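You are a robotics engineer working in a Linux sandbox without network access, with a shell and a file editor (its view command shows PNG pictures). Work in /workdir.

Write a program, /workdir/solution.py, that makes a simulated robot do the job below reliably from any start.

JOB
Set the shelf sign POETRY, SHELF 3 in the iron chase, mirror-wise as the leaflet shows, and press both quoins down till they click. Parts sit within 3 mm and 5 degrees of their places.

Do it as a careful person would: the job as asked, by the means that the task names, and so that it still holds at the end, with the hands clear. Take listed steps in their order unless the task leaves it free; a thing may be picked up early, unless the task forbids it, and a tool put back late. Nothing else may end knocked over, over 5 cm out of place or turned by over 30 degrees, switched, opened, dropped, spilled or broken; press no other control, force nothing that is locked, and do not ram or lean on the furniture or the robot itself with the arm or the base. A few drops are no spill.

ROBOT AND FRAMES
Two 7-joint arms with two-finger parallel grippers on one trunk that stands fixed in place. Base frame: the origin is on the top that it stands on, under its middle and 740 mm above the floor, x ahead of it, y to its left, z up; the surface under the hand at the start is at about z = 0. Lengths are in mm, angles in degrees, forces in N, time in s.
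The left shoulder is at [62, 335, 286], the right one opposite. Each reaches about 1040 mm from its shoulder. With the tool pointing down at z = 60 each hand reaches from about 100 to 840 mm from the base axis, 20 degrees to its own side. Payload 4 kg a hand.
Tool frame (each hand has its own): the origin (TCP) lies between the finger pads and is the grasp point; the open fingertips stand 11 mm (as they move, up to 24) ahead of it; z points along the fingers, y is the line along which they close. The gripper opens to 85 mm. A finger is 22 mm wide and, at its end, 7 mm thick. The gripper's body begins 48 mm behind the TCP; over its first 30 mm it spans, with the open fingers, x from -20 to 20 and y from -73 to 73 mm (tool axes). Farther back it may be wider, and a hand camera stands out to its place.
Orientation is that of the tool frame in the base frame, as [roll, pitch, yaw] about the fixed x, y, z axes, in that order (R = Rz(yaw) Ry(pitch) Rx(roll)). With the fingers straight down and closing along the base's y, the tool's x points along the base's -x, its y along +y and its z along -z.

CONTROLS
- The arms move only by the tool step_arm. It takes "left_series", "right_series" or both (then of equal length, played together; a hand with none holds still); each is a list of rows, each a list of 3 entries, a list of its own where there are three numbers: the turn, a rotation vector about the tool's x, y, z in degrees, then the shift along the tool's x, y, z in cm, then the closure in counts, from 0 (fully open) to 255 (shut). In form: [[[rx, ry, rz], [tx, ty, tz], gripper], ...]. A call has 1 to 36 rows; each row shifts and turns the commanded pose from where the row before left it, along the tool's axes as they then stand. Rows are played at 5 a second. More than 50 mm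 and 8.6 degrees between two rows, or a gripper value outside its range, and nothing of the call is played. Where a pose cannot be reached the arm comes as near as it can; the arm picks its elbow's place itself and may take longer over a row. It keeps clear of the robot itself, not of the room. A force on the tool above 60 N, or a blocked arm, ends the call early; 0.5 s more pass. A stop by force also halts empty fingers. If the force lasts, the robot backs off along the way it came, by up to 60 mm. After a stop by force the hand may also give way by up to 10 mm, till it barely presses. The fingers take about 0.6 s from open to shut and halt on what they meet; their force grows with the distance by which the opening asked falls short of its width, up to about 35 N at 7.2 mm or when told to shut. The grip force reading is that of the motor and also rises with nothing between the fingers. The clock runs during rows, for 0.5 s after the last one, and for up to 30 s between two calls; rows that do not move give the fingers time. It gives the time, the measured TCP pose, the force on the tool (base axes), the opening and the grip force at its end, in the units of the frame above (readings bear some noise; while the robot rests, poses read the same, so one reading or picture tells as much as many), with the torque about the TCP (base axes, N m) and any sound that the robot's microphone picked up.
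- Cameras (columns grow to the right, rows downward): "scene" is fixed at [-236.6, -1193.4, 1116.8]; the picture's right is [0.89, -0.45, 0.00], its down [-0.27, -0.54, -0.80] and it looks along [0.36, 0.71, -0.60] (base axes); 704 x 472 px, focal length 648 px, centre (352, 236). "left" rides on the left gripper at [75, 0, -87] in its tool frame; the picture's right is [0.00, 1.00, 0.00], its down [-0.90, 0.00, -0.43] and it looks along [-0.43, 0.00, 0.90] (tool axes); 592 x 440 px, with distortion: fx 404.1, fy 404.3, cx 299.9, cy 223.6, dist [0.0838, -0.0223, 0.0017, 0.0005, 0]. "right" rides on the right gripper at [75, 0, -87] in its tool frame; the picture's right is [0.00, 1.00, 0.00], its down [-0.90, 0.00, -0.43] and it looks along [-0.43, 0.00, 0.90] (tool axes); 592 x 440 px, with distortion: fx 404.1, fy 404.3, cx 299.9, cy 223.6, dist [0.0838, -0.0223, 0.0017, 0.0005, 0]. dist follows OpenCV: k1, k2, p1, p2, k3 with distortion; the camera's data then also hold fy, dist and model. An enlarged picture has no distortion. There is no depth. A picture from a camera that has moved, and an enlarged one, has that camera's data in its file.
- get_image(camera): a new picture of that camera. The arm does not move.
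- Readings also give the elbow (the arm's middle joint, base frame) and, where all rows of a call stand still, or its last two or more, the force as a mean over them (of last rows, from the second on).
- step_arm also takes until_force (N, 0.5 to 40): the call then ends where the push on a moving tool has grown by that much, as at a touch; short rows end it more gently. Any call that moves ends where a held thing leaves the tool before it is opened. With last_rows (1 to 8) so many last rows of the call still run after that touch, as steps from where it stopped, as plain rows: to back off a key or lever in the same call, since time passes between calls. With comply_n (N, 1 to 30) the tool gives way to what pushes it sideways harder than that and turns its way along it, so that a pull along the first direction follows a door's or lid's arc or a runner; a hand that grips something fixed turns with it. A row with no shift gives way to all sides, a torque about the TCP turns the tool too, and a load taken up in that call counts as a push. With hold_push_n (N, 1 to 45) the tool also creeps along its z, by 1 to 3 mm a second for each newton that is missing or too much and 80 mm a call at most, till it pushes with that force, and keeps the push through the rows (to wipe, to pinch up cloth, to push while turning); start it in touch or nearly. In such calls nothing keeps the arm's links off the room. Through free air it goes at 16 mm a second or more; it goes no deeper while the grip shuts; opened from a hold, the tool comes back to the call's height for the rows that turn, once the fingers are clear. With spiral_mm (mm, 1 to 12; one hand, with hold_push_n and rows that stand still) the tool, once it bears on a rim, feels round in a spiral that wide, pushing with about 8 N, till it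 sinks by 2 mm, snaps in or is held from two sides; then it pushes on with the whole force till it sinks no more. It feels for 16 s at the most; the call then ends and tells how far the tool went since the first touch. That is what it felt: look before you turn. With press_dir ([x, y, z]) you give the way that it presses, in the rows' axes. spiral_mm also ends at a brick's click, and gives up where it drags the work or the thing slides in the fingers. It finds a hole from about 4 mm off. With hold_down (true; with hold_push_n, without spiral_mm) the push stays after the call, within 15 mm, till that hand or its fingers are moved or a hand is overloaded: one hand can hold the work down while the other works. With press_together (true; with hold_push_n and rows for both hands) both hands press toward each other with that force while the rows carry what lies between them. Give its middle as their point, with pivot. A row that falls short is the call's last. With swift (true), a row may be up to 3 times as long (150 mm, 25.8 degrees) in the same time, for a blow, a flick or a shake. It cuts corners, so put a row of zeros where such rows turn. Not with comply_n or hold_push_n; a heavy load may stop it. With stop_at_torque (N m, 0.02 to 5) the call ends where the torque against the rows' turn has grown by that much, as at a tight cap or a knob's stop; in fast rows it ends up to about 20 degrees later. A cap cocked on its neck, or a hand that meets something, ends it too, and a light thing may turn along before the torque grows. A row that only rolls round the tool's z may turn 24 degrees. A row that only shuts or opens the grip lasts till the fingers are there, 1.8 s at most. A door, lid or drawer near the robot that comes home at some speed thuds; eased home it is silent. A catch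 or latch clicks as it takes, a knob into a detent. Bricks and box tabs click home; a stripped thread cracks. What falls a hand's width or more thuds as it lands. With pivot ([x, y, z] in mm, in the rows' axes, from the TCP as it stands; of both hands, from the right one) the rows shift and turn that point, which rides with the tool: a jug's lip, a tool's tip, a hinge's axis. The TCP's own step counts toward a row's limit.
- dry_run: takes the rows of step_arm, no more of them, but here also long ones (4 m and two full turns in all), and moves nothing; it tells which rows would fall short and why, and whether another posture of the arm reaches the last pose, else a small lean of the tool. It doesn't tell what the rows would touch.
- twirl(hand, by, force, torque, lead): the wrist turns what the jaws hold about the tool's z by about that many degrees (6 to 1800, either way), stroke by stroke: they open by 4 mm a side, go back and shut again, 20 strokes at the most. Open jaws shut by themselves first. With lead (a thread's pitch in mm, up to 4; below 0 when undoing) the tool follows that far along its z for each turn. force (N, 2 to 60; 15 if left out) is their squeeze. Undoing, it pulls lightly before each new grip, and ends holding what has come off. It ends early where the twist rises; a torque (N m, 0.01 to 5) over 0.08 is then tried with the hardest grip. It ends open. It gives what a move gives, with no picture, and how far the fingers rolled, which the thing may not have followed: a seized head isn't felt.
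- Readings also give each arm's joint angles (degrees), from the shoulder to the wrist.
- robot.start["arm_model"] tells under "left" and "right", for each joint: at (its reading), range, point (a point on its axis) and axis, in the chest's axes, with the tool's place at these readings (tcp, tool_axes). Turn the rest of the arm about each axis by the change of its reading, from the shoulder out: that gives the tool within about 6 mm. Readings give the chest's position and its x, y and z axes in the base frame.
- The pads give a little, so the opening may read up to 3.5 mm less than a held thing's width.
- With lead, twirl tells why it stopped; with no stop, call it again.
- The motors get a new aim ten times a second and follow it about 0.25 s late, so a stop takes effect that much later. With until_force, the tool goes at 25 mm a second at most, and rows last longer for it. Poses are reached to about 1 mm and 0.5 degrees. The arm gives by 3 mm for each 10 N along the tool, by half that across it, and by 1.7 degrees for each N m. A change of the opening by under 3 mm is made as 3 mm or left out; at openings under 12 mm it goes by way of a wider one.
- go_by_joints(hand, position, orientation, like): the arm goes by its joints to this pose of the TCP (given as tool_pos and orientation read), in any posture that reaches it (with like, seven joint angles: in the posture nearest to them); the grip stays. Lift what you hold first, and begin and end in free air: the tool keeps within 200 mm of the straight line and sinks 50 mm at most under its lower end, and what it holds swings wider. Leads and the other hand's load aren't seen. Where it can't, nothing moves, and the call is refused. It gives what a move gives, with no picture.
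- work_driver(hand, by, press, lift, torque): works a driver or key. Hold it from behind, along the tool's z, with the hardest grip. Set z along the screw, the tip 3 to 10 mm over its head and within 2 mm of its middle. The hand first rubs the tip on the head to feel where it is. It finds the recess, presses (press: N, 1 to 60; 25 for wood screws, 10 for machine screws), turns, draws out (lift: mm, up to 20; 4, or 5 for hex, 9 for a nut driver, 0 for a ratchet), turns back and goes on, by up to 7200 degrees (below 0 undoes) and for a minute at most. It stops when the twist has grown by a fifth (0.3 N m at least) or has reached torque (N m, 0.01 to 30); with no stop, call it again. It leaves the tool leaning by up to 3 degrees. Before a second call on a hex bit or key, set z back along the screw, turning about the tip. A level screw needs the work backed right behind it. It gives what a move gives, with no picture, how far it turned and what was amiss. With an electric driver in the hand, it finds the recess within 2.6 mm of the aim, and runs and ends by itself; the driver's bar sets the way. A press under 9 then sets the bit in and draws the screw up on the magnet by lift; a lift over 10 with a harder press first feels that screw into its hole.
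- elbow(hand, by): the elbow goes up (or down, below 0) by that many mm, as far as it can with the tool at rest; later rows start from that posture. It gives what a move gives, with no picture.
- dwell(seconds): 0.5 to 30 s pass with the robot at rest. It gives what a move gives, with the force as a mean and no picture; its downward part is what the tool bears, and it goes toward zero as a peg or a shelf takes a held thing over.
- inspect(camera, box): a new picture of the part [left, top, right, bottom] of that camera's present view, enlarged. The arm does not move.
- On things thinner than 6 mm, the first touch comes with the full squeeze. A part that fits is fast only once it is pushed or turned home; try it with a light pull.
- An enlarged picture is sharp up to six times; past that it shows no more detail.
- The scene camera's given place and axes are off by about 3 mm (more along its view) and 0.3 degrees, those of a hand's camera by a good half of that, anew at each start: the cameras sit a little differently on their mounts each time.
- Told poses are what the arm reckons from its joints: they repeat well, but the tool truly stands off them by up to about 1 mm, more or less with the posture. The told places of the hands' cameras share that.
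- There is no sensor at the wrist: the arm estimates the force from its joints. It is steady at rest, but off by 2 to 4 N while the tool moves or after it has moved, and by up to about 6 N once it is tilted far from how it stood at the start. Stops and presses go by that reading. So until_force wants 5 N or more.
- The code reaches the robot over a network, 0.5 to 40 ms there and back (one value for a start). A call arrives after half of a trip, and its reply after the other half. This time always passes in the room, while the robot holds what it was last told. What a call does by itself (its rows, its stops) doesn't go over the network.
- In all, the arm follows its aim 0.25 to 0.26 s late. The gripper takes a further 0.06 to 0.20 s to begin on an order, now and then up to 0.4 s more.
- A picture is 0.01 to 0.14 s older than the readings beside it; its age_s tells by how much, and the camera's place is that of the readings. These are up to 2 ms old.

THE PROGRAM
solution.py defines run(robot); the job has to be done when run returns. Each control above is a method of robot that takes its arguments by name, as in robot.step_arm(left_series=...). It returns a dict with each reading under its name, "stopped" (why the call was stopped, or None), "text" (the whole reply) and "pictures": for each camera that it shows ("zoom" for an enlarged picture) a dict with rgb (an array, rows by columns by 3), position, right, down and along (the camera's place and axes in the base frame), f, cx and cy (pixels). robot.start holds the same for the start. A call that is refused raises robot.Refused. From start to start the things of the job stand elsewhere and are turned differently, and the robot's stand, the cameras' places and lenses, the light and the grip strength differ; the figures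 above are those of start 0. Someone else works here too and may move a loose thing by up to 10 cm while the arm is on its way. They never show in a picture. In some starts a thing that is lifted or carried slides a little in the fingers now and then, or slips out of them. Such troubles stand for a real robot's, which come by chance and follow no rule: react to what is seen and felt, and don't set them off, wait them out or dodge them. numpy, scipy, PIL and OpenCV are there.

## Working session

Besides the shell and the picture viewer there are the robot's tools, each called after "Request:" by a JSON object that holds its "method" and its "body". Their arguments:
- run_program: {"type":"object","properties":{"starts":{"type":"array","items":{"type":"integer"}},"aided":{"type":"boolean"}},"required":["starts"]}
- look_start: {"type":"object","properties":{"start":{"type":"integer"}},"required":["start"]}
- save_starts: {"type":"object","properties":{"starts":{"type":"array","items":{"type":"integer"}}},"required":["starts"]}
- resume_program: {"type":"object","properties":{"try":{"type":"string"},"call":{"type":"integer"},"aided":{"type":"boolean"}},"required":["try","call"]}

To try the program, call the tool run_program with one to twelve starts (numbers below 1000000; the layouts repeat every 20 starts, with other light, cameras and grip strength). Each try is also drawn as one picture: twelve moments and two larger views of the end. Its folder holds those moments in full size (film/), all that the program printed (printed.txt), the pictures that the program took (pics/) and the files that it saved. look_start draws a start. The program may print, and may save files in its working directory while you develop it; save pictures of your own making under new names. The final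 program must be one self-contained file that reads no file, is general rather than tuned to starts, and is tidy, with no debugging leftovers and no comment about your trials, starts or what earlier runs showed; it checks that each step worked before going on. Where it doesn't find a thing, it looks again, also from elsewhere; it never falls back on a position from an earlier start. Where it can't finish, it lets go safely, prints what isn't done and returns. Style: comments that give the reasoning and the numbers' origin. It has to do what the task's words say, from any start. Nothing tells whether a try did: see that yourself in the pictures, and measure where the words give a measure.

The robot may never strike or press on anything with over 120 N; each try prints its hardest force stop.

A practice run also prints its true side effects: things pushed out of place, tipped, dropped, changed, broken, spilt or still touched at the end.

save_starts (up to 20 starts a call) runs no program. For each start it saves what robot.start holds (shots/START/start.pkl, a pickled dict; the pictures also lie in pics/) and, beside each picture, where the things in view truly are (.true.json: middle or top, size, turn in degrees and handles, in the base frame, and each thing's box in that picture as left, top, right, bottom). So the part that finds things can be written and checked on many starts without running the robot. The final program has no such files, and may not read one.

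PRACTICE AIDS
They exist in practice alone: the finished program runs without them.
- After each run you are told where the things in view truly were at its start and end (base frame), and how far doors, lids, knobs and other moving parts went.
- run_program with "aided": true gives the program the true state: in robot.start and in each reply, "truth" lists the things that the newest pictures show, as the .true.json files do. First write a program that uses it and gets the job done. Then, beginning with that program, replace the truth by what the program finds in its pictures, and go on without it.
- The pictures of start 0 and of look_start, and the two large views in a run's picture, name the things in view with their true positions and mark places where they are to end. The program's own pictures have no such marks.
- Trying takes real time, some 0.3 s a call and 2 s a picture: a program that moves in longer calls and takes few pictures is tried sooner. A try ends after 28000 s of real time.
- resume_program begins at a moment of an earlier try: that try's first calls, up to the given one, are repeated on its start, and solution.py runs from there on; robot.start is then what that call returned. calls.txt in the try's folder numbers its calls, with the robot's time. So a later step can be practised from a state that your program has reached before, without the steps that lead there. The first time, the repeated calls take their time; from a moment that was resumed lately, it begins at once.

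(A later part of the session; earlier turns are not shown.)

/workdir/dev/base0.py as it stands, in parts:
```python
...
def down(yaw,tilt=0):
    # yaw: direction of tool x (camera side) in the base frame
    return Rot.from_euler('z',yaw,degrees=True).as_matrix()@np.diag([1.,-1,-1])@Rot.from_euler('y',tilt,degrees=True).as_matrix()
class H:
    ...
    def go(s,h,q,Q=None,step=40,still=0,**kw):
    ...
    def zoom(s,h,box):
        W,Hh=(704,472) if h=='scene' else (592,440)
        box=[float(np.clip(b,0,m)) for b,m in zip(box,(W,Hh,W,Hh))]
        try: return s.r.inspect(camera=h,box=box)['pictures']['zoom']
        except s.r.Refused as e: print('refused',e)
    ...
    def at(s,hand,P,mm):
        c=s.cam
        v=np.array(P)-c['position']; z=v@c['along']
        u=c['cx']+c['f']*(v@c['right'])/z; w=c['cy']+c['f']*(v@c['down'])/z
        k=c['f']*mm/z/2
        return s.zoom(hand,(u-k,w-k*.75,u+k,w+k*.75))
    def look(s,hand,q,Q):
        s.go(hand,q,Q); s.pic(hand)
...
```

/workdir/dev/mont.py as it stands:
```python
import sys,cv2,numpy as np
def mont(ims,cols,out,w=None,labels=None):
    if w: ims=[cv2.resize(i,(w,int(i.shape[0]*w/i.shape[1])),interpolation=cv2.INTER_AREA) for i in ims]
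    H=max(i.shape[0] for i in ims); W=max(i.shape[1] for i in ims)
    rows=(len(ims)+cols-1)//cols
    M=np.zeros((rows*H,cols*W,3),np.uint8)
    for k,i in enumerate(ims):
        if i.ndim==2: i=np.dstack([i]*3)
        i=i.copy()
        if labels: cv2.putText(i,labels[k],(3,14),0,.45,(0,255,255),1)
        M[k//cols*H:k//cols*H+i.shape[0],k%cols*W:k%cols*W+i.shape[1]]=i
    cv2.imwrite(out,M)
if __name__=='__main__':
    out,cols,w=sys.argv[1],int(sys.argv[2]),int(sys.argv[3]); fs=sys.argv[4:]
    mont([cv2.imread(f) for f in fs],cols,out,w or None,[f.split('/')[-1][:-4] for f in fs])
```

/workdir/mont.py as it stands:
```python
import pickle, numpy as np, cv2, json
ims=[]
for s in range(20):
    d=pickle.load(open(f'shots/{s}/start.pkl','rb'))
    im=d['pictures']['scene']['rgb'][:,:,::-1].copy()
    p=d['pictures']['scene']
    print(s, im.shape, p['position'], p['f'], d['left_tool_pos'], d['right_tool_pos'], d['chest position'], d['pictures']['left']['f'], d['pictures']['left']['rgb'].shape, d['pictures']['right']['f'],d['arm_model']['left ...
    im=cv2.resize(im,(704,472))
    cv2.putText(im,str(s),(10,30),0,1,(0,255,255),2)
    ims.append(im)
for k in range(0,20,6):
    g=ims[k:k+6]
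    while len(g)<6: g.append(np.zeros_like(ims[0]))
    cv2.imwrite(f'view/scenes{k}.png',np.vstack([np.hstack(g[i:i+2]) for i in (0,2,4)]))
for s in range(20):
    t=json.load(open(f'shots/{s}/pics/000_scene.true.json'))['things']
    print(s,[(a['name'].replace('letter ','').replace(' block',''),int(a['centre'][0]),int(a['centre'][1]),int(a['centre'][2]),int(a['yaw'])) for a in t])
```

View /workdir/view/a.png

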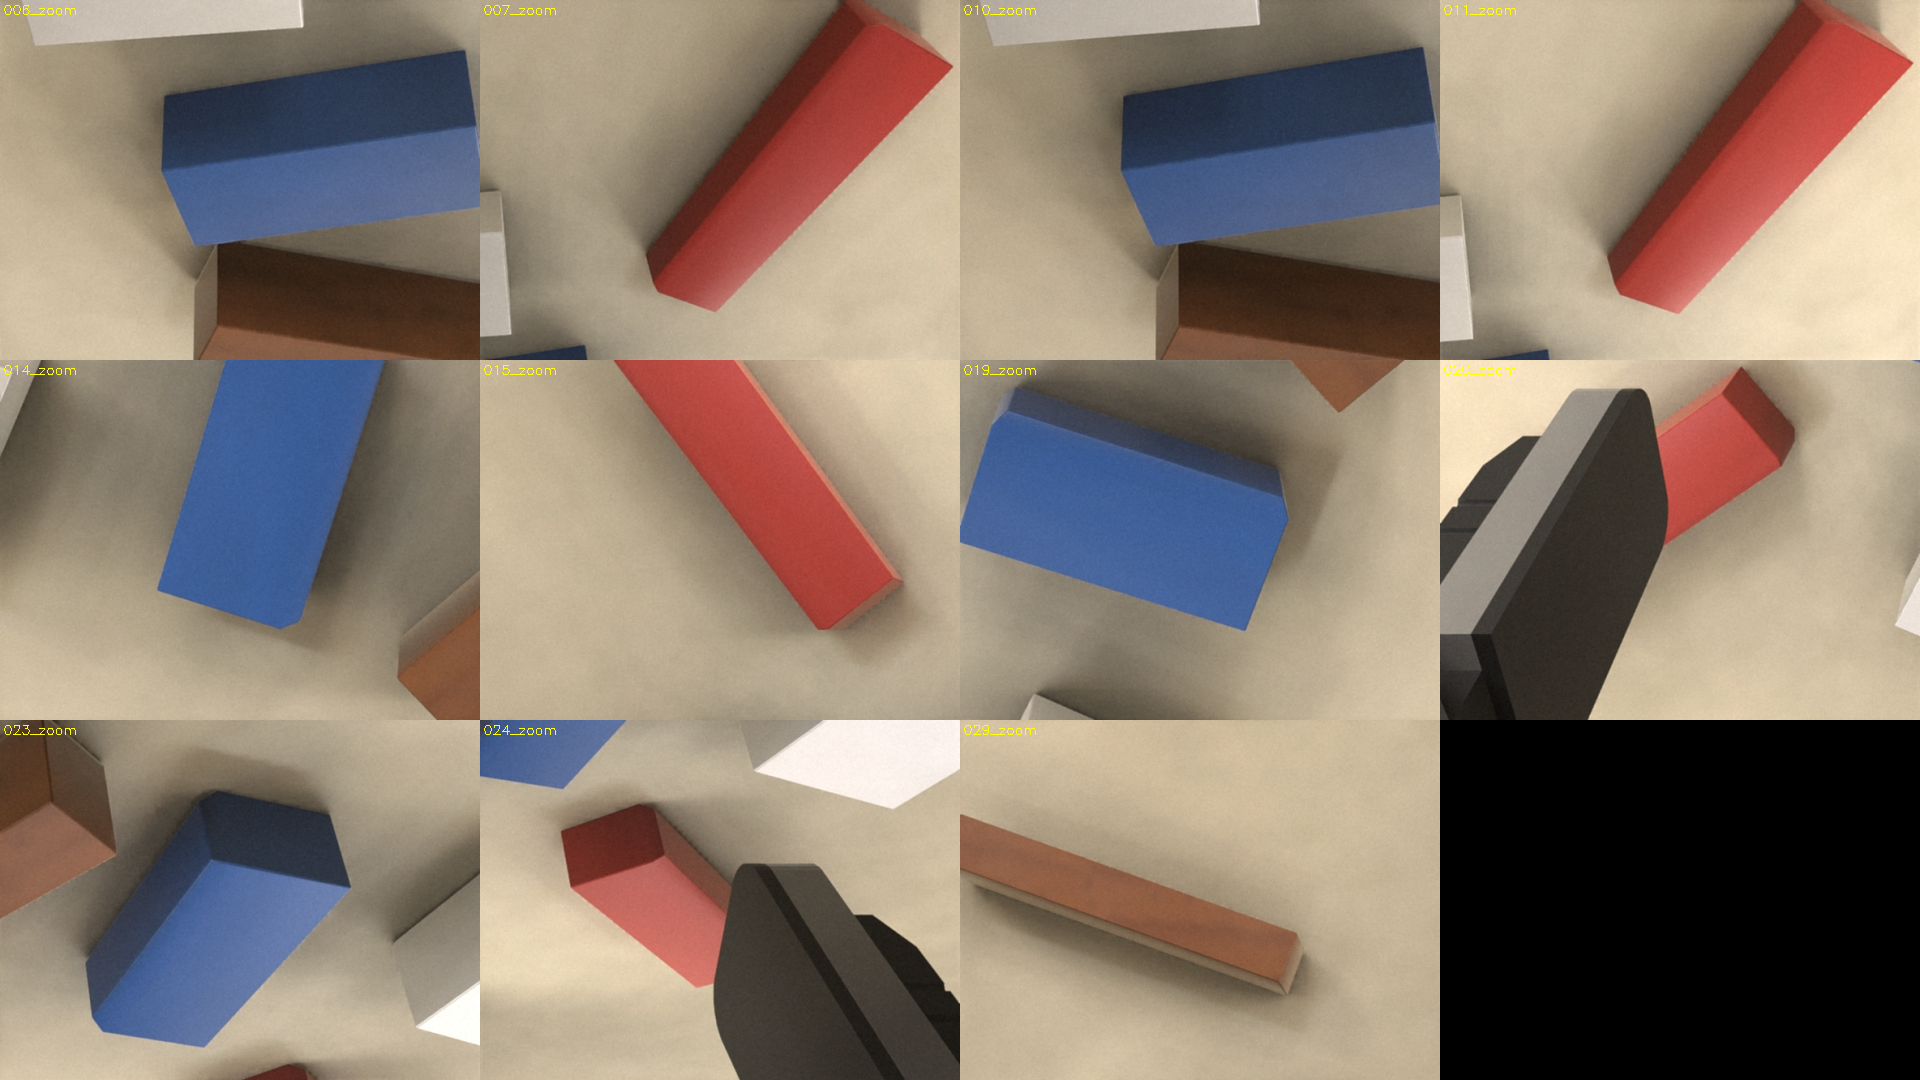

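View /workdir/view/b.png

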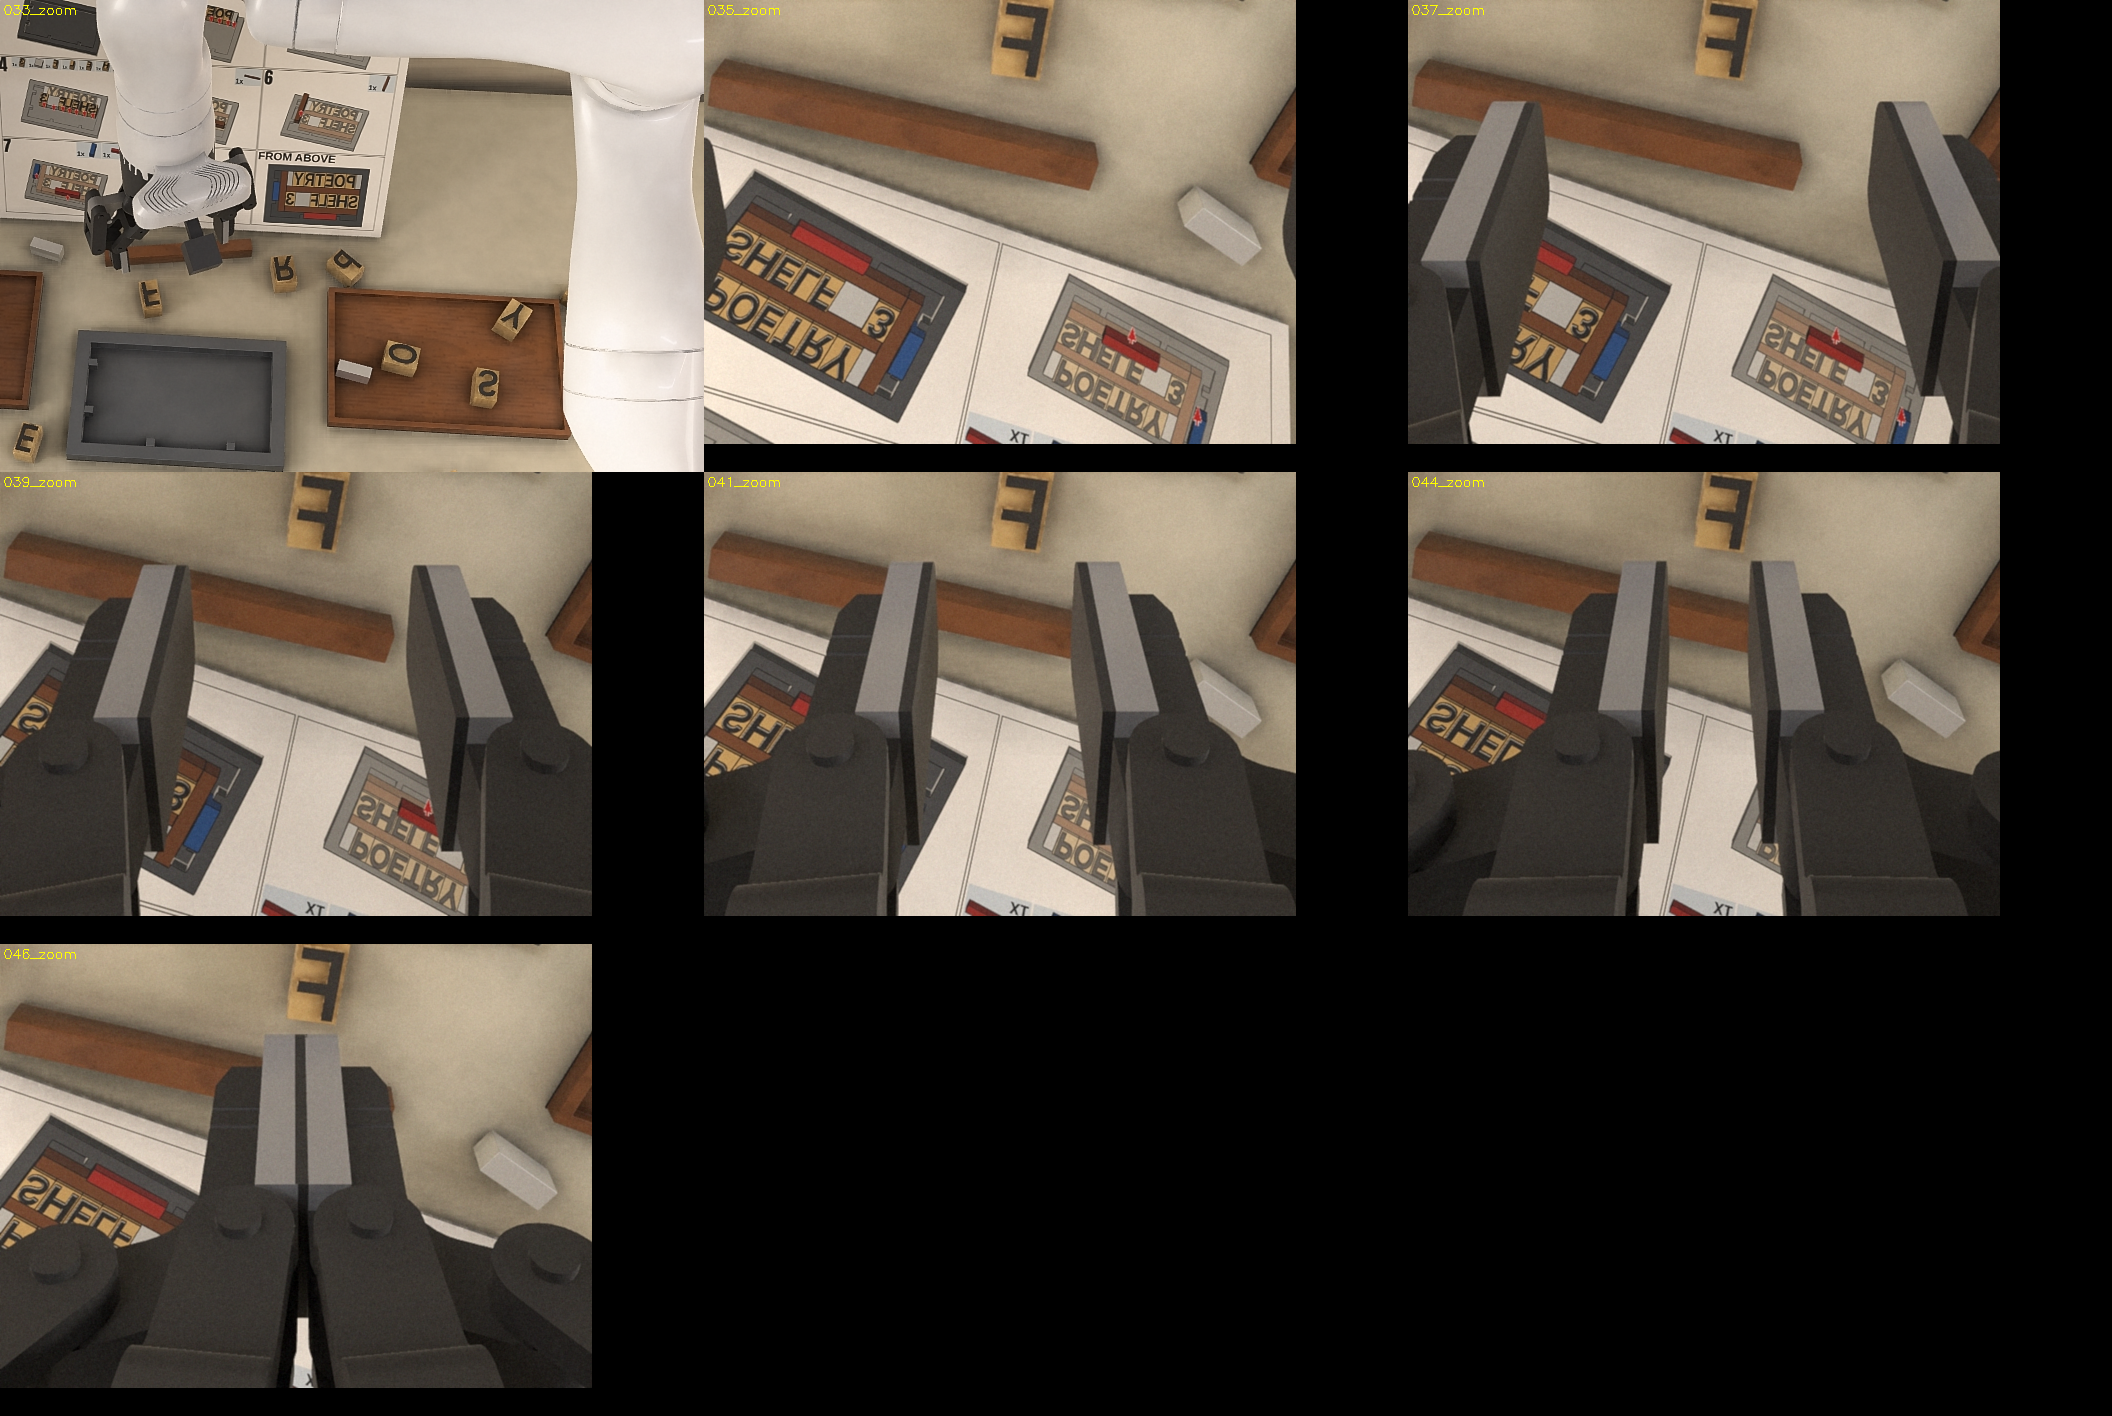

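```bash
cd /workdir; cat dev/base0.py > solution.py; cat >> solution.py <<'EOF'
def run(robot):
    h=H(robot)
    h.go('left',[400,400,300],down(180))
    h.go('right',[430,-100,220],down(180))
    h.look('right',[500,-110,170],down(180,-20))
    h.zoom('right',(150,100,450,330))
    h.at('right',(585,-115,45),130)
    h.at('right',(585,-115,22),50)
    h.at('right',(585,-75,45),50)
    h.look('right',[500,-20,170],down(180,-20))
    h.at('right',(585,-10,45),130)
    h.look('right',[500,80,170],down(180,-20))
    h.at('right',(585,90,45),130)
    h.at('right',(600,60,90),60)
EOF
cat > dev/rect.py <<'EOF'
import json,cv2,numpy as np
def load(f):
    c=json.load(open(f[:-4]+'.json')); c={k:(np.array(v) if isinstance(v,list) else v) for k,v in c.items()}
    c['rgb']=cv2.imread(f)[:,:,::-1]; return c
def proj(c,P):
    v=P-c['position']; z=v@c['along']; x=v@c['right']/z; y=v@c['down']/z
    if 'dist' in c:
        k1,k2,p1,p2,k3=c['dist']; r2=x*x+y*y; d=1+k1*r2+k2*r2*r2
        x,y=x*d+2*p1*x*y+p2*(r2+2*x*x),y*d+p1*(r2+2*y*y)+2*p2*x*y
    return np.stack([c['cx']+c['f']*x,c['cy']+c.get('fy',c['f'])*y],-1)
def ortho(c,x0,x1,y0,y1,z,res):
    xs=np.arange(x1,x0,-res); ys=np.arange(y1,y0,-res)
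    X,Y=np.meshgrid(xs,ys,indexing='ij')
    uv=proj(c,np.stack([X,Y,np.full_like(X,z)],-1)).astype(np.float32)-0.5
    return cv2.remap(np.ascontiguousarray(c['rgb']),uv[...,0],uv[...,1],cv2.INTER_LINEAR),xs,ys
EOF
cat > dev/m1.py <<'EOF'
import sys; sys.path.insert(0,'dev')
from rect import *
d='runs/005_start12/pics/'
for name,fs in (('A',['006','007','008','009']),('B',['012','013','014','015'])):
  acc=0;w=0
  for f in fs:
    c=load(d+f+'_zoom.png'); im,xs,ys=ortho(c,285,445,-140,100,15,0.125)
    m=cv2.erode((im.sum(2)>0).astype(np.uint8),np.ones((5,5)))[...,None]; acc=acc+im.astype(float)*m; w=w+m
  im=(acc/np.maximum(w,1))
  g=im.mean(2)
  def edges(p,ax,thr=1.0):
    from scipy.ndimage import gaussian_filter1d
    from scipy.signal import find_peaks
    dd=gaussian_filter1d(p,1.2,order=1); k,_=find_peaks(abs(dd),height=thr)
    return [(round(float(ax[i]),2),round(float(dd[i]),1)) for i in k]
  def col(y0,y1): return g[:,(ys>y0)&(ys<y1)].mean(1)
  def row(x0,x1): return g[(xs>x0)&(xs<x1)].mean(0)
  print(name,'x edges at y=-20',edges(col(-30,-10),xs))
  print(name,'y edges at x=375',edges(row(365,380),ys))
  print(name,'y edges at x=314',edges(row(312,316),ys))
  print(name,'x edges at y=70',edges(col(68,72),xs))
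  print(name,'x edges at y=5',edges(col(3,7),xs))
  print(name,'y edges at x=403',edges(row(401,405),ys))
  cv2.imwrite(f'view/{name}.png',np.clip(im[:,:,::-1]*1.5,0,255).astype(np.uint8))
EOF
python3 dev/m1.py
```

```text
A x edges at y=-20 [(441.0, -1.0), (438.62, -2.0), (435.12, -3.1), (434.5, 4.0), (422.12, 1.8), (421.38, -4.4), (420.62, -1.4), (418.75, 1.3), (418.12, -2.1), (317.75, -2.2), (311.88, -1.3), (311.0, 1.3), (309.62, 6.9), (296.25, 11.3)]
A y edges at x=375 [(89.75, -7.1), (75.88, -5.4), (71.75, 3.5), (71.12, -2.9), (-108.75, 5.1), (-109.38, -4.5), (-113.38, 8.2), (-114.12, -1.3), (-127.12, 7.8)]
A y edges at x=314 [(89.75, 10.1), (89.12, -9.9), (77.0, -1.8), (76.5, 1.3), (75.88, -9.2), (74.88, -3.2), (73.5, -1.4), (10.88, 23.4), (10.25, -9.1), (3.75, 2.1), (3.12, -8.1), (2.12, -7.8), (-35.5, -1.2), (-67.88, 2.6), (-68.88, 3.4), (-69.88, 14.3), (-70.5, -6.6), (-71.0, 1.4), (-77.12, 2.2), (-77.75, -16.8), (-111.12, 1.6), (-112.62, 3.0), (-113.5, 13.5), (-114.12, -6.3), (-114.62, 1.7), (-127.12, 5.5), (-132.88, 1.1)]
A x edges at y=70 [(407.0, 2.1), (406.5, 2.3), (405.88, 2.3), (404.75, 5.4), (404.12, -21.9), (402.88, 8.0), (402.25, 5.4), (395.88, 1.3), (395.0, -4.8), (393.88, -4.4), (382.38, 1.1), (353.75, -1.0), (353.12, -1.2), (351.0, 6.2), (349.5, 6.9), (347.62, 1.4), (342.25, -10.5), (317.5, -1.6), (312.5, 1.9), (311.0, 1.3), (309.25, 8.0), (296.12, 12.8), (290.38, 1.3)]
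A x edges at y=5 [(443.12, -1.0), (442.38, -1.4), (440.12, -1.1), (438.5, -2.0), (435.12, -1.7), (434.5, 3.9), (422.12, 1.8), (421.38, -4.4), (420.5, -1.6), (418.12, -2.3), (382.5, 1.2), (347.88, 1.2), (324.38, -1.7), (323.62, -1.7), (322.38, -2.8), (319.88, 1.6), (318.62, 7.2), (310.12, -12.3), (309.38, 7.5), (296.25, 12.8), (290.88, 1.1), (289.88, 1.1)]
A y edges at x=403 [(92.5, -1.3), (89.75, -7.7), (79.5, 1.3), (76.12, -3.4), (75.38, -1.3), (69.62, -1.8), (67.0, -2.0), (63.88, 1.2), (-108.75, 3.7), (-109.25, -3.4), (-113.25, 5.9), (-127.0, 8.3)]
B x edges at y=-20 [(434.5, -8.6), (421.75, 1.2), (420.62, -4.6), (414.38, 3.1), (413.5, -2.7), (313.38, -2.3), (309.5, 6.8), (308.75, 5.6), (296.38, 1.4), (295.5, 6.8), (295.12, -10.8), (294.75, 14.2), (285.62, 1.5), (285.25, -1.4)]
B y edges at x=375 [(90.0, -9.0), (76.25, -3.7), (71.75, 1.6), (71.12, -1.0), (-108.0, 2.2), (-108.75, -1.6), (-113.25, 4.6), (-127.0, 6.6)]
B y edges at x=314 [(97.62, 15.6), (90.12, 2.1), (89.5, -2.9), (77.25, -1.4), (76.12, -6.2), (75.12, -1.6), (74.25, -1.1), (71.5, 1.6), (11.25, 14.9), (10.5, -2.2), (3.25, -5.1), (2.25, -4.6), (-67.38, 2.3), (-68.88, 2.5), (-69.75, 8.9), (-70.38, -1.3), (-77.62, -9.2), (-108.12, 1.4), (-108.75, -2.3), (-110.25, 1.3), (-111.75, 1.4), (-113.38, 8.5), (-127.12, 9.6), (-137.25, -21.0), (-137.62, -21.4)]
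B x edges at y=70 [(435.38, -1.0), (434.38, -11.1), (421.62, 1.4), (420.5, -5.8), (419.5, -2.0), (414.12, 2.1), (413.38, -1.2), (402.12, 7.6), (395.25, 1.8), (394.25, -7.1), (389.5, 1.0), (388.38, 1.2), (349.25, 6.8), (346.62, -1.1), (342.62, 2.6), (341.75, -8.9), (313.12, -1.8), (309.38, 9.8), (296.25, 2.1), (295.38, 8.3), (295.0, -13.4), (294.62, 16.6), (290.12, 1.7), (285.5, 1.7)]
B x edges at y=5 [(434.5, -6.3), (433.75, 1.4), (421.75, 1.3), (420.62, -4.7), (414.38, 3.2), (413.5, -2.7), (346.62, -1.4), (320.25, -1.1), (319.12, -1.1), (317.75, 4.6), (309.75, -5.1), (308.75, 5.7), (295.5, 5.7), (295.12, -9.2), (294.75, 15.3), (289.38, 1.4), (285.62, 1.3)]
B y edges at x=403 [(91.25, -1.0), (90.12, -9.4), (76.5, -3.8), (71.0, -1.1), (67.38, -1.3), (-4.12, -1.2), (-101.5, -1.1), (-105.5, -1.2), (-108.0, 2.5), (-108.62, -1.2), (-113.0, 4.6), (-126.75, 7.8)]
```

Request:
{"method": "run_program", "body": {"starts": [12]}}

```text
start 12: the program ran to its end; ended at 8 s after 15 calls; force stops 0; side effects: none; picture: runs/007_start12/film.png
truly, at the start (base frame, mm): iron chase middle [365.0, -20.0, 8.0], turned -90.0 degrees; narrow quad middle [532.0, 132.0, 9.0], turned 164.0 degrees; letter p block middle [527.0, -190.0, 12.0], turned -41.0 degrees; letter o block middle [420.0, -246.0, 18.0], turned 167.0 degrees; letter e block middle [214.0, 184.0, 12.0], turned -170.0 degrees; letter t block middle [504.0, -440.0, 12.0], turned 144.0 degrees; letter r block middle [516.0, -124.0, 12.0], turned 100.0 degrees; letter y block middle [472.0, -364.0, 18.0], turned 57.0 degrees; narrow quad middle [403.0, -198.0, 15.0], turned -13.0 degrees; long reglet middle [162.0, 86.0, 9.0], turned -26.0 degrees; letter s block middle [392.0, -331.0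, 18.0], turned 82.0 degrees; letter h block middle [270.0, 398.0, 12.0], turned -64.0 degrees; letter e block middle [307.0, 128.0, 12.0], turned 79.0 degrees; letter l block middle [442.0, 282.0, 18.0], turned -5.0 degrees; letter f block middle [478.0, 16.0, 12.0], turned 104.0 degrees; word space block middle [225.0, -39.0, 9.0], turned -3.0 degrees
truly, at the end (base frame, mm): iron chase middle [365.0, -20.0, 8.0], turned -90.0 degrees; narrow quad middle [532.0, 132.0, 9.0], turned 164.0 degrees; letter p block middle [527.0, -190.0, 12.0], turned -41.0 degrees; letter o block middle [420.0, -246.0, 18.0], turned 167.0 degrees; letter e block middle [214.0, 184.0, 12.0], turned -170.0 degrees; letter r block middle [516.0, -124.0, 12.0], turned 100.0 degrees; narrow quad middle [403.0, -198.0, 15.0], turned -13.0 degrees; long reglet middle [162.0, 86.0, 9.0], turned -26.0 degrees; letter s block middle [392.0, -331.0, 18.0], turned 82.0 degrees; letter h block middle [270.0, 398.0, 12.0], turned -64.0 degrees; letter e block middle [307.0, 128.0, 12.0], turned 79.0 degrees; letter l block middle [442.0, 282.0, 18.0], turned -5.0 degrees; letter f block middle [478.0, 16.0, 12.0], turned 104.0 degrees; word space block middle [225.0, -39.0, 9.0], turned -3.0 degrees; figure three block middle [284.0, -286.0, 12.0], turned 25.0 degrees; long reglet middle [537.0, -10.0, 9.0], turned -82.0 degrees
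go left [400 400 300] err [-0.2  0.   0.8] [-0.1 -0.1 -0. ] F [-0.1, 0.5, 0.5] op 85.2 0.0 j [-65.  16. -66. 100.  15.  74. 176.] None t 2.1 
go right [ 430 -100  220] err [-0.4  0.  -1. ] [-0.1 -0.   0. ] F [0.1, 0.5, 0.1] op 85.2 0.0 j [ -9.  40. -70.  94.  39.  74. 112.] None t 3.9 
go right [ 500 -110  170] err [0.1 0.1 0. ] [-0.   0.2  0.2] F [-0.8, -0.4, -1.7] op 85.2 0.1 j [ -6.  38. -60. 107.  62.  54.  97.] None t 5.2 
go right [500 -20 170] err [ 0.2 -0.1 -0.9] [-0.19 -0.    0.03] F [-0.9, 1.2, -0.4] op 85.2 0.1 j [  9.  42. -56.  97.  62.  60.  92.] None t 6.4 
go right [500  80 170] err [-0.5 -0.1 -0.6] [-0.28 -0.   -0.  ] F [-1.8, 0.3, -0.6] op 85.2 0.1 j [ 23.  49. -54.  81.  62.  69.  91.] None t 7.5
```

```bash
cd /workdir; d=$(ls -d runs/*/ | tail -1); python3 dev/mont.py view/a.png 3 0 $(ls $d/pics/*zoom.png | sed -n 1,11p)
```

```text
(no output)
```

View /workdir/view/a.png

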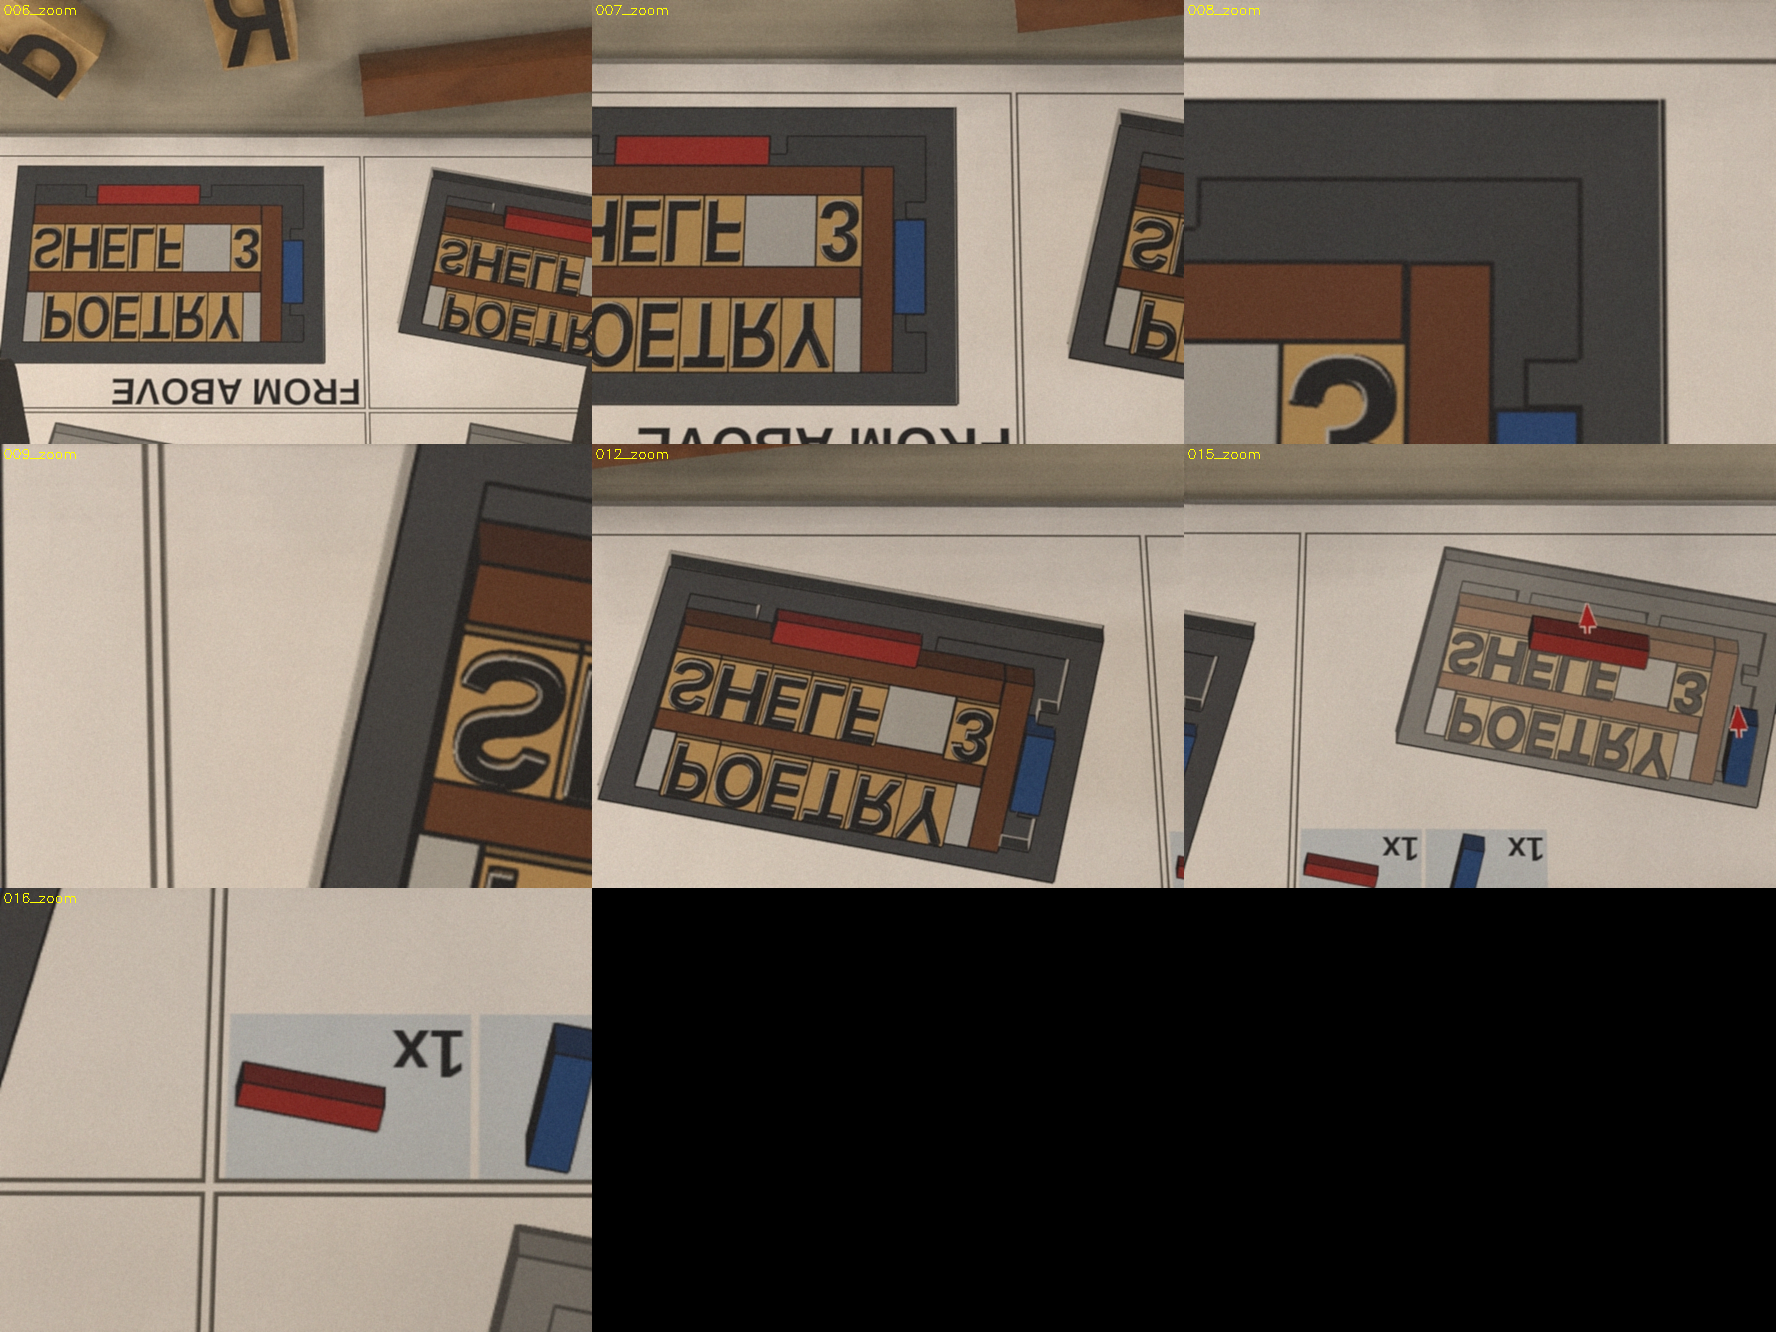

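View /workdir/view/A.png

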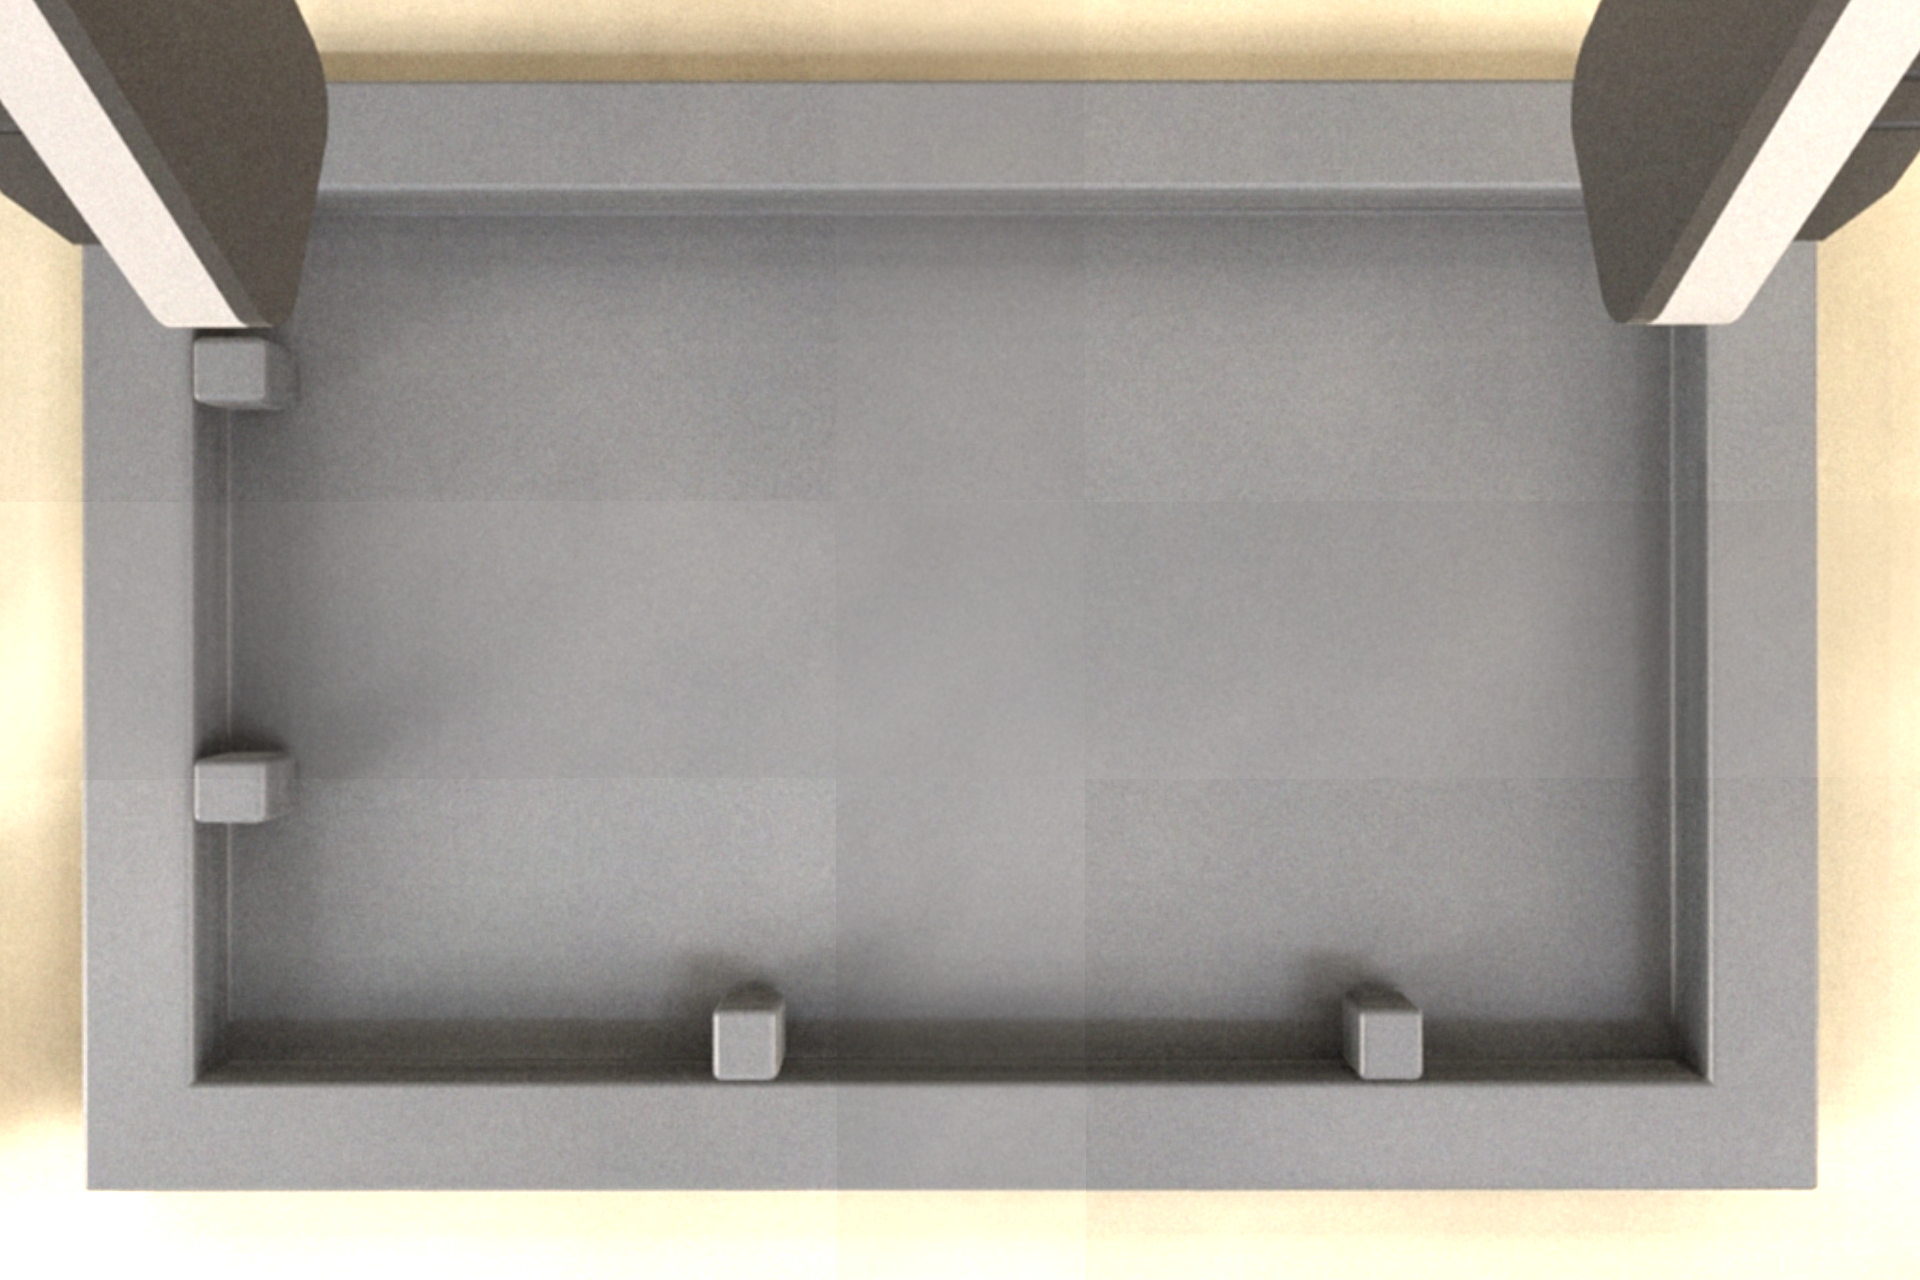

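```bash
cd /workdir; cat > dev/m2.py <<'EOF'
import sys; sys.path.insert(0,'dev')
from rect import *
def ray(c,u,v):
    d=c['along']+c['right']*(u-c['cx'])/c['f']+c['down']*(v-c['cy'])/c['f']; return c['position'],d/np.linalg.norm(d)
def tri(obs):
    A=0;b=0
    for c,u,v in obs:
        p,d=ray(c,u,v); M=np.eye(3)-np.outer(d,d); A=A+M; b=b+M@p
    return np.linalg.solve(A,b)
def onz(c,u,v,z):
    p,d=ray(c,u,v); return p+d*(z-p[2])/d[2]
def poly(f,col,eps=2.5):
    c=load(f); r=c['rgb'].astype(int)
    m=((r[...,2]>r[...,0]+5) if col=='b' else (r[...,0]>r[...,1]*1.35)).astype(np.uint8)
    cs,_=cv2.findContours(m,cv2.RETR_EXTERNAL,cv2.CHAIN_APPROX_NONE); k=max(cs,key=cv2.contourArea)
    return c,cv2.approxPolyDP(k,eps,True)[:,0]+.5
for f,col in [('runs/005_start12/pics/018_zoom.png','b'),('runs/006_start12/pics/006_zoom.png','b'),('runs/006_start12/pics/023_zoom.png','b'),('runs/006_start12/pics/019_zoom.png','b'),('runs/005_start12/pics/019_zoom.png','r'),('runs/006_start12/pics/007_zoom.png','r')]:
    c,P=poly(f,col); print(f,c['position'])
    for u,v in P: print('  ',u,v,*[np.round(onz(c,u,v,z)[:2],1) for z in (0,15,20)])
EOF
python3 dev/m2.py
```

```text
runs/005_start12/pics/018_zoom.png [229.  -19.4 240.5]
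   306.5 5.5 [186.6   8.1] [189.2   6.3] [190.1   5.8]
   298.5 20.5 [189.    6.8] [191.5   5.1] [192.3   4.6]
   302.5 55.5 [194.7   7.4] [196.8   5.7] [197.5   5.2]
   300.5 70.5 [197.1   7.1] [199.1   5.4] [199.7   4.9]
   304.5 77.5 [198.2   7.7] [200.1   6. ] [200.8   5.5]
   302.5 93.5 [200.8   7.4] [202.6   5.7] [203.1   5.2]
   310.5 173.5 [213.7   8.7] [214.7   6.9] [215.    6.3]
   308.5 182.5 [215.2   8.4] [216.    6.6] [216.3   6. ]
   313.5 187.5 [216.    9.2] [216.8   7.4] [217.1   6.8]
   311.5 197.5 [217.6   8.8] [218.3   7.1] [218.5   6.5]
   315.5 199.5 [217.9   9.5] [218.6   7.7] [218.8   7.1]
   313.5 207.5 [219.2   9.2] [219.8   7.4] [220.    6.8]
   318.5 216.5 [220.7  10. ] [221.2   8.1] [221.4   7.5]
   314.5 221.5 [221.5   9.3] [221.9   7.5] [222.1   6.9]
   319.5 234.5 [223.6  10.1] [223.9   8.3] [224.    7.7]
   314.5 239.5 [224.4   9.3] [224.7   7.5] [224.8   6.9]
   319.5 240.5 [224.6  10.1] [224.8   8.3] [224.9   7.7]
   314.5 245.5 [225.4   9.3] [225.6   7.5] [225.7   6.9]
   318.5 247.5 [225.7  10. ] [225.9   8.1] [226.    7.5]
   319.5 267.5 [228.9  10.1] [228.9   8.3] [228.9   7.7]
   315.5 269.5 [229.2   9.5] [229.2   7.7] [229.2   7.1]
   320.5 273.5 [229.9  10.3] [229.8   8.4] [229.8   7.8]
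   321.5 286.5 [232.   10.4] [231.8   8.6] [231.7   8. ]
   318.5 289.5 [232.5  10. ] [232.3   8.1] [232.2   7.5]
   326.5 293.5 [233.1  11.3] [232.9   9.3] [232.8   8.7]
   448.5 284.5 [231.7  31. ] [231.5  27.9] [231.5  26.8]
   460.5 273.5 [229.9  32.9] [229.9  29.7] [229.8  28.6]
   441.5 7.5 [186.9  29.9] [189.6  26.8] [190.4  25.8]
   433.5 0.5 [185.8  28.6] [188.5  25.6] [189.4  24.6]
   364.5 0.5 [185.8  17.4] [188.5  15.1] [189.4  14.4]
runs/006_start12/pics/006_zoom.png [ 197.5 -146.1  135.9]
   573.5 64.5 [187.8   6.4] [188.9 -10.4] [189.2 -16. ]
   558.5 63.5 [189.5   6. ] [190.4 -10.8] [190.7 -16.4]
   205.5 118.5 [231.4   9.2] [227.7  -7.9] [226.4 -13.6]
   199.5 211.5 [235.5  26.8] [231.3   7.7] [229.9   1.4]
   238.5 300.5 [234.1  46.9] [230.1  25.6] [228.7  18.5]
   275.5 300.5 [229.2  47.7] [225.7  26.3] [224.5  19.2]
   591.5 255.5 [186.7  44.3] [187.9  23.3] [188.3  16.3]
   591.5 174.5 [186.2  27.2] [187.5   8. ] [187.9   1.7]
runs/006_start12/pics/023_zoom.png [336.3 115.1 122.6]
   405.5 118.5 [233.    8.6] [245.6  21.6] [249.8  25.9]
   273.5 89.5 [231.8  26.1] [244.6  37. ] [248.8  40.6]
   265.5 90.5 [231.3  26.8] [244.2  37.6] [248.5  41.2]
   246.5 102.5 [228.8  27.9] [242.   38.5] [246.4  42.1]
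   106.5 299.5 [188.1  25.2] [206.2  36.2] [212.3  39.8]
   113.5 365.5 [173.8  16.6] [193.6  28.7] [200.3  32.7]
   125.5 383.5 [170.   12.7] [190.4  25.2] [197.2  29.4]
   252.5 403.5 [171.5  -8.2] [191.7   6.9] [198.4  11.9]
   431.5 209.5 [219.7  -5. ] [234.    9.7] [238.8  14.6]
runs/006_start12/pics/019_zoom.png [186.4  98.1 210.4]
   65.5 36.5 [188.7  25.7] [188.5  30.9] [188.5  32.6]
   56.5 51.5 [188.3  23.5] [188.2  28.9] [188.2  30.6]
   51.5 53.5 [187.9  23.1] [187.8  28.4] [187.7  30.2]
   38.5 80.5 [187.6  19.2] [187.5  24.8] [187.5  26.7]
   0.5 202.5 [188.8   2.3] [188.7   9.2] [188.6  11.4]
   0.5 224.5 [189.9  -0.5] [189.6   6.6] [189.5   8.9]
   351.5 333.5 [235.9   2.9] [232.4   9.7] [231.2  11.9]
   405.5 195.5 [234.6  22.7] [231.2  28. ] [230.1  29.8]
   391.5 137.5 [230.  29.] [226.9  33.9] [225.9  35.5]
   72.5 34.5 [189.4  26.3] [189.2  31.4] [189.1  33.1]
runs/005_start12/pics/019_zoom.png [229.  -19.4 240.5]
   143.5 12.5 [110.4 -81.3] [117.8 -77.4] [120.3 -76.1]
   91.5 96.5 [126.8 -91.5] [133.2 -87. ] [135.3 -85.5]
   93.5 115.5 [130.5 -91.1] [136.7 -86.7] [138.7 -85.2]
   109.5 136.5 [134.7 -88. ] [140.5 -83.7] [142.5 -82.3]
   404.5 320.5 [170.8 -30.2] [174.4 -29.6] [175.6 -29.3]
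   413.5 323.5 [171.3 -28.5] [174.9 -27.9] [176.1 -27.7]
   424.5 319.5 [170.6 -26.3] [174.2 -25.9] [175.4 -25.7]
   471.5 245.5 [156.1 -17.1] [160.6 -17.2] [162.1 -17.3]
   474.5 216.5 [150.4 -16.5] [155.3 -16.6] [156.9 -16.7]
runs/006_start12/pics/007_zoom.png [ 197.5 -146.1  135.9]
   582.5 81.5 [106.9 -70.9] [116.9 -79.2] [120.2 -82. ]
   536.5 40.5 [117.3 -79.3] [126.2 -86.6] [129.1 -89.1]
   473.5 0.5 [129.7 -87.2] [137.2 -93.7] [139.7 -95.9]
   449.5 0.5 [133.5 -87.7] [140.6 -94.2] [143.  -96.3]
   209.5 305.5 [169.3 -30.2] [172.4 -43. ] [173.5 -47.3]
   205.5 318.5 [170.  -26.6] [173.1 -39.8] [174.1 -44.2]
   218.5 358.5 [166.6 -14. ] [170.  -28.6] [171.1 -33.5]
   290.5 384.5 [148.9  -2.8] [154.2 -18.6] [156.  -23.9]
```

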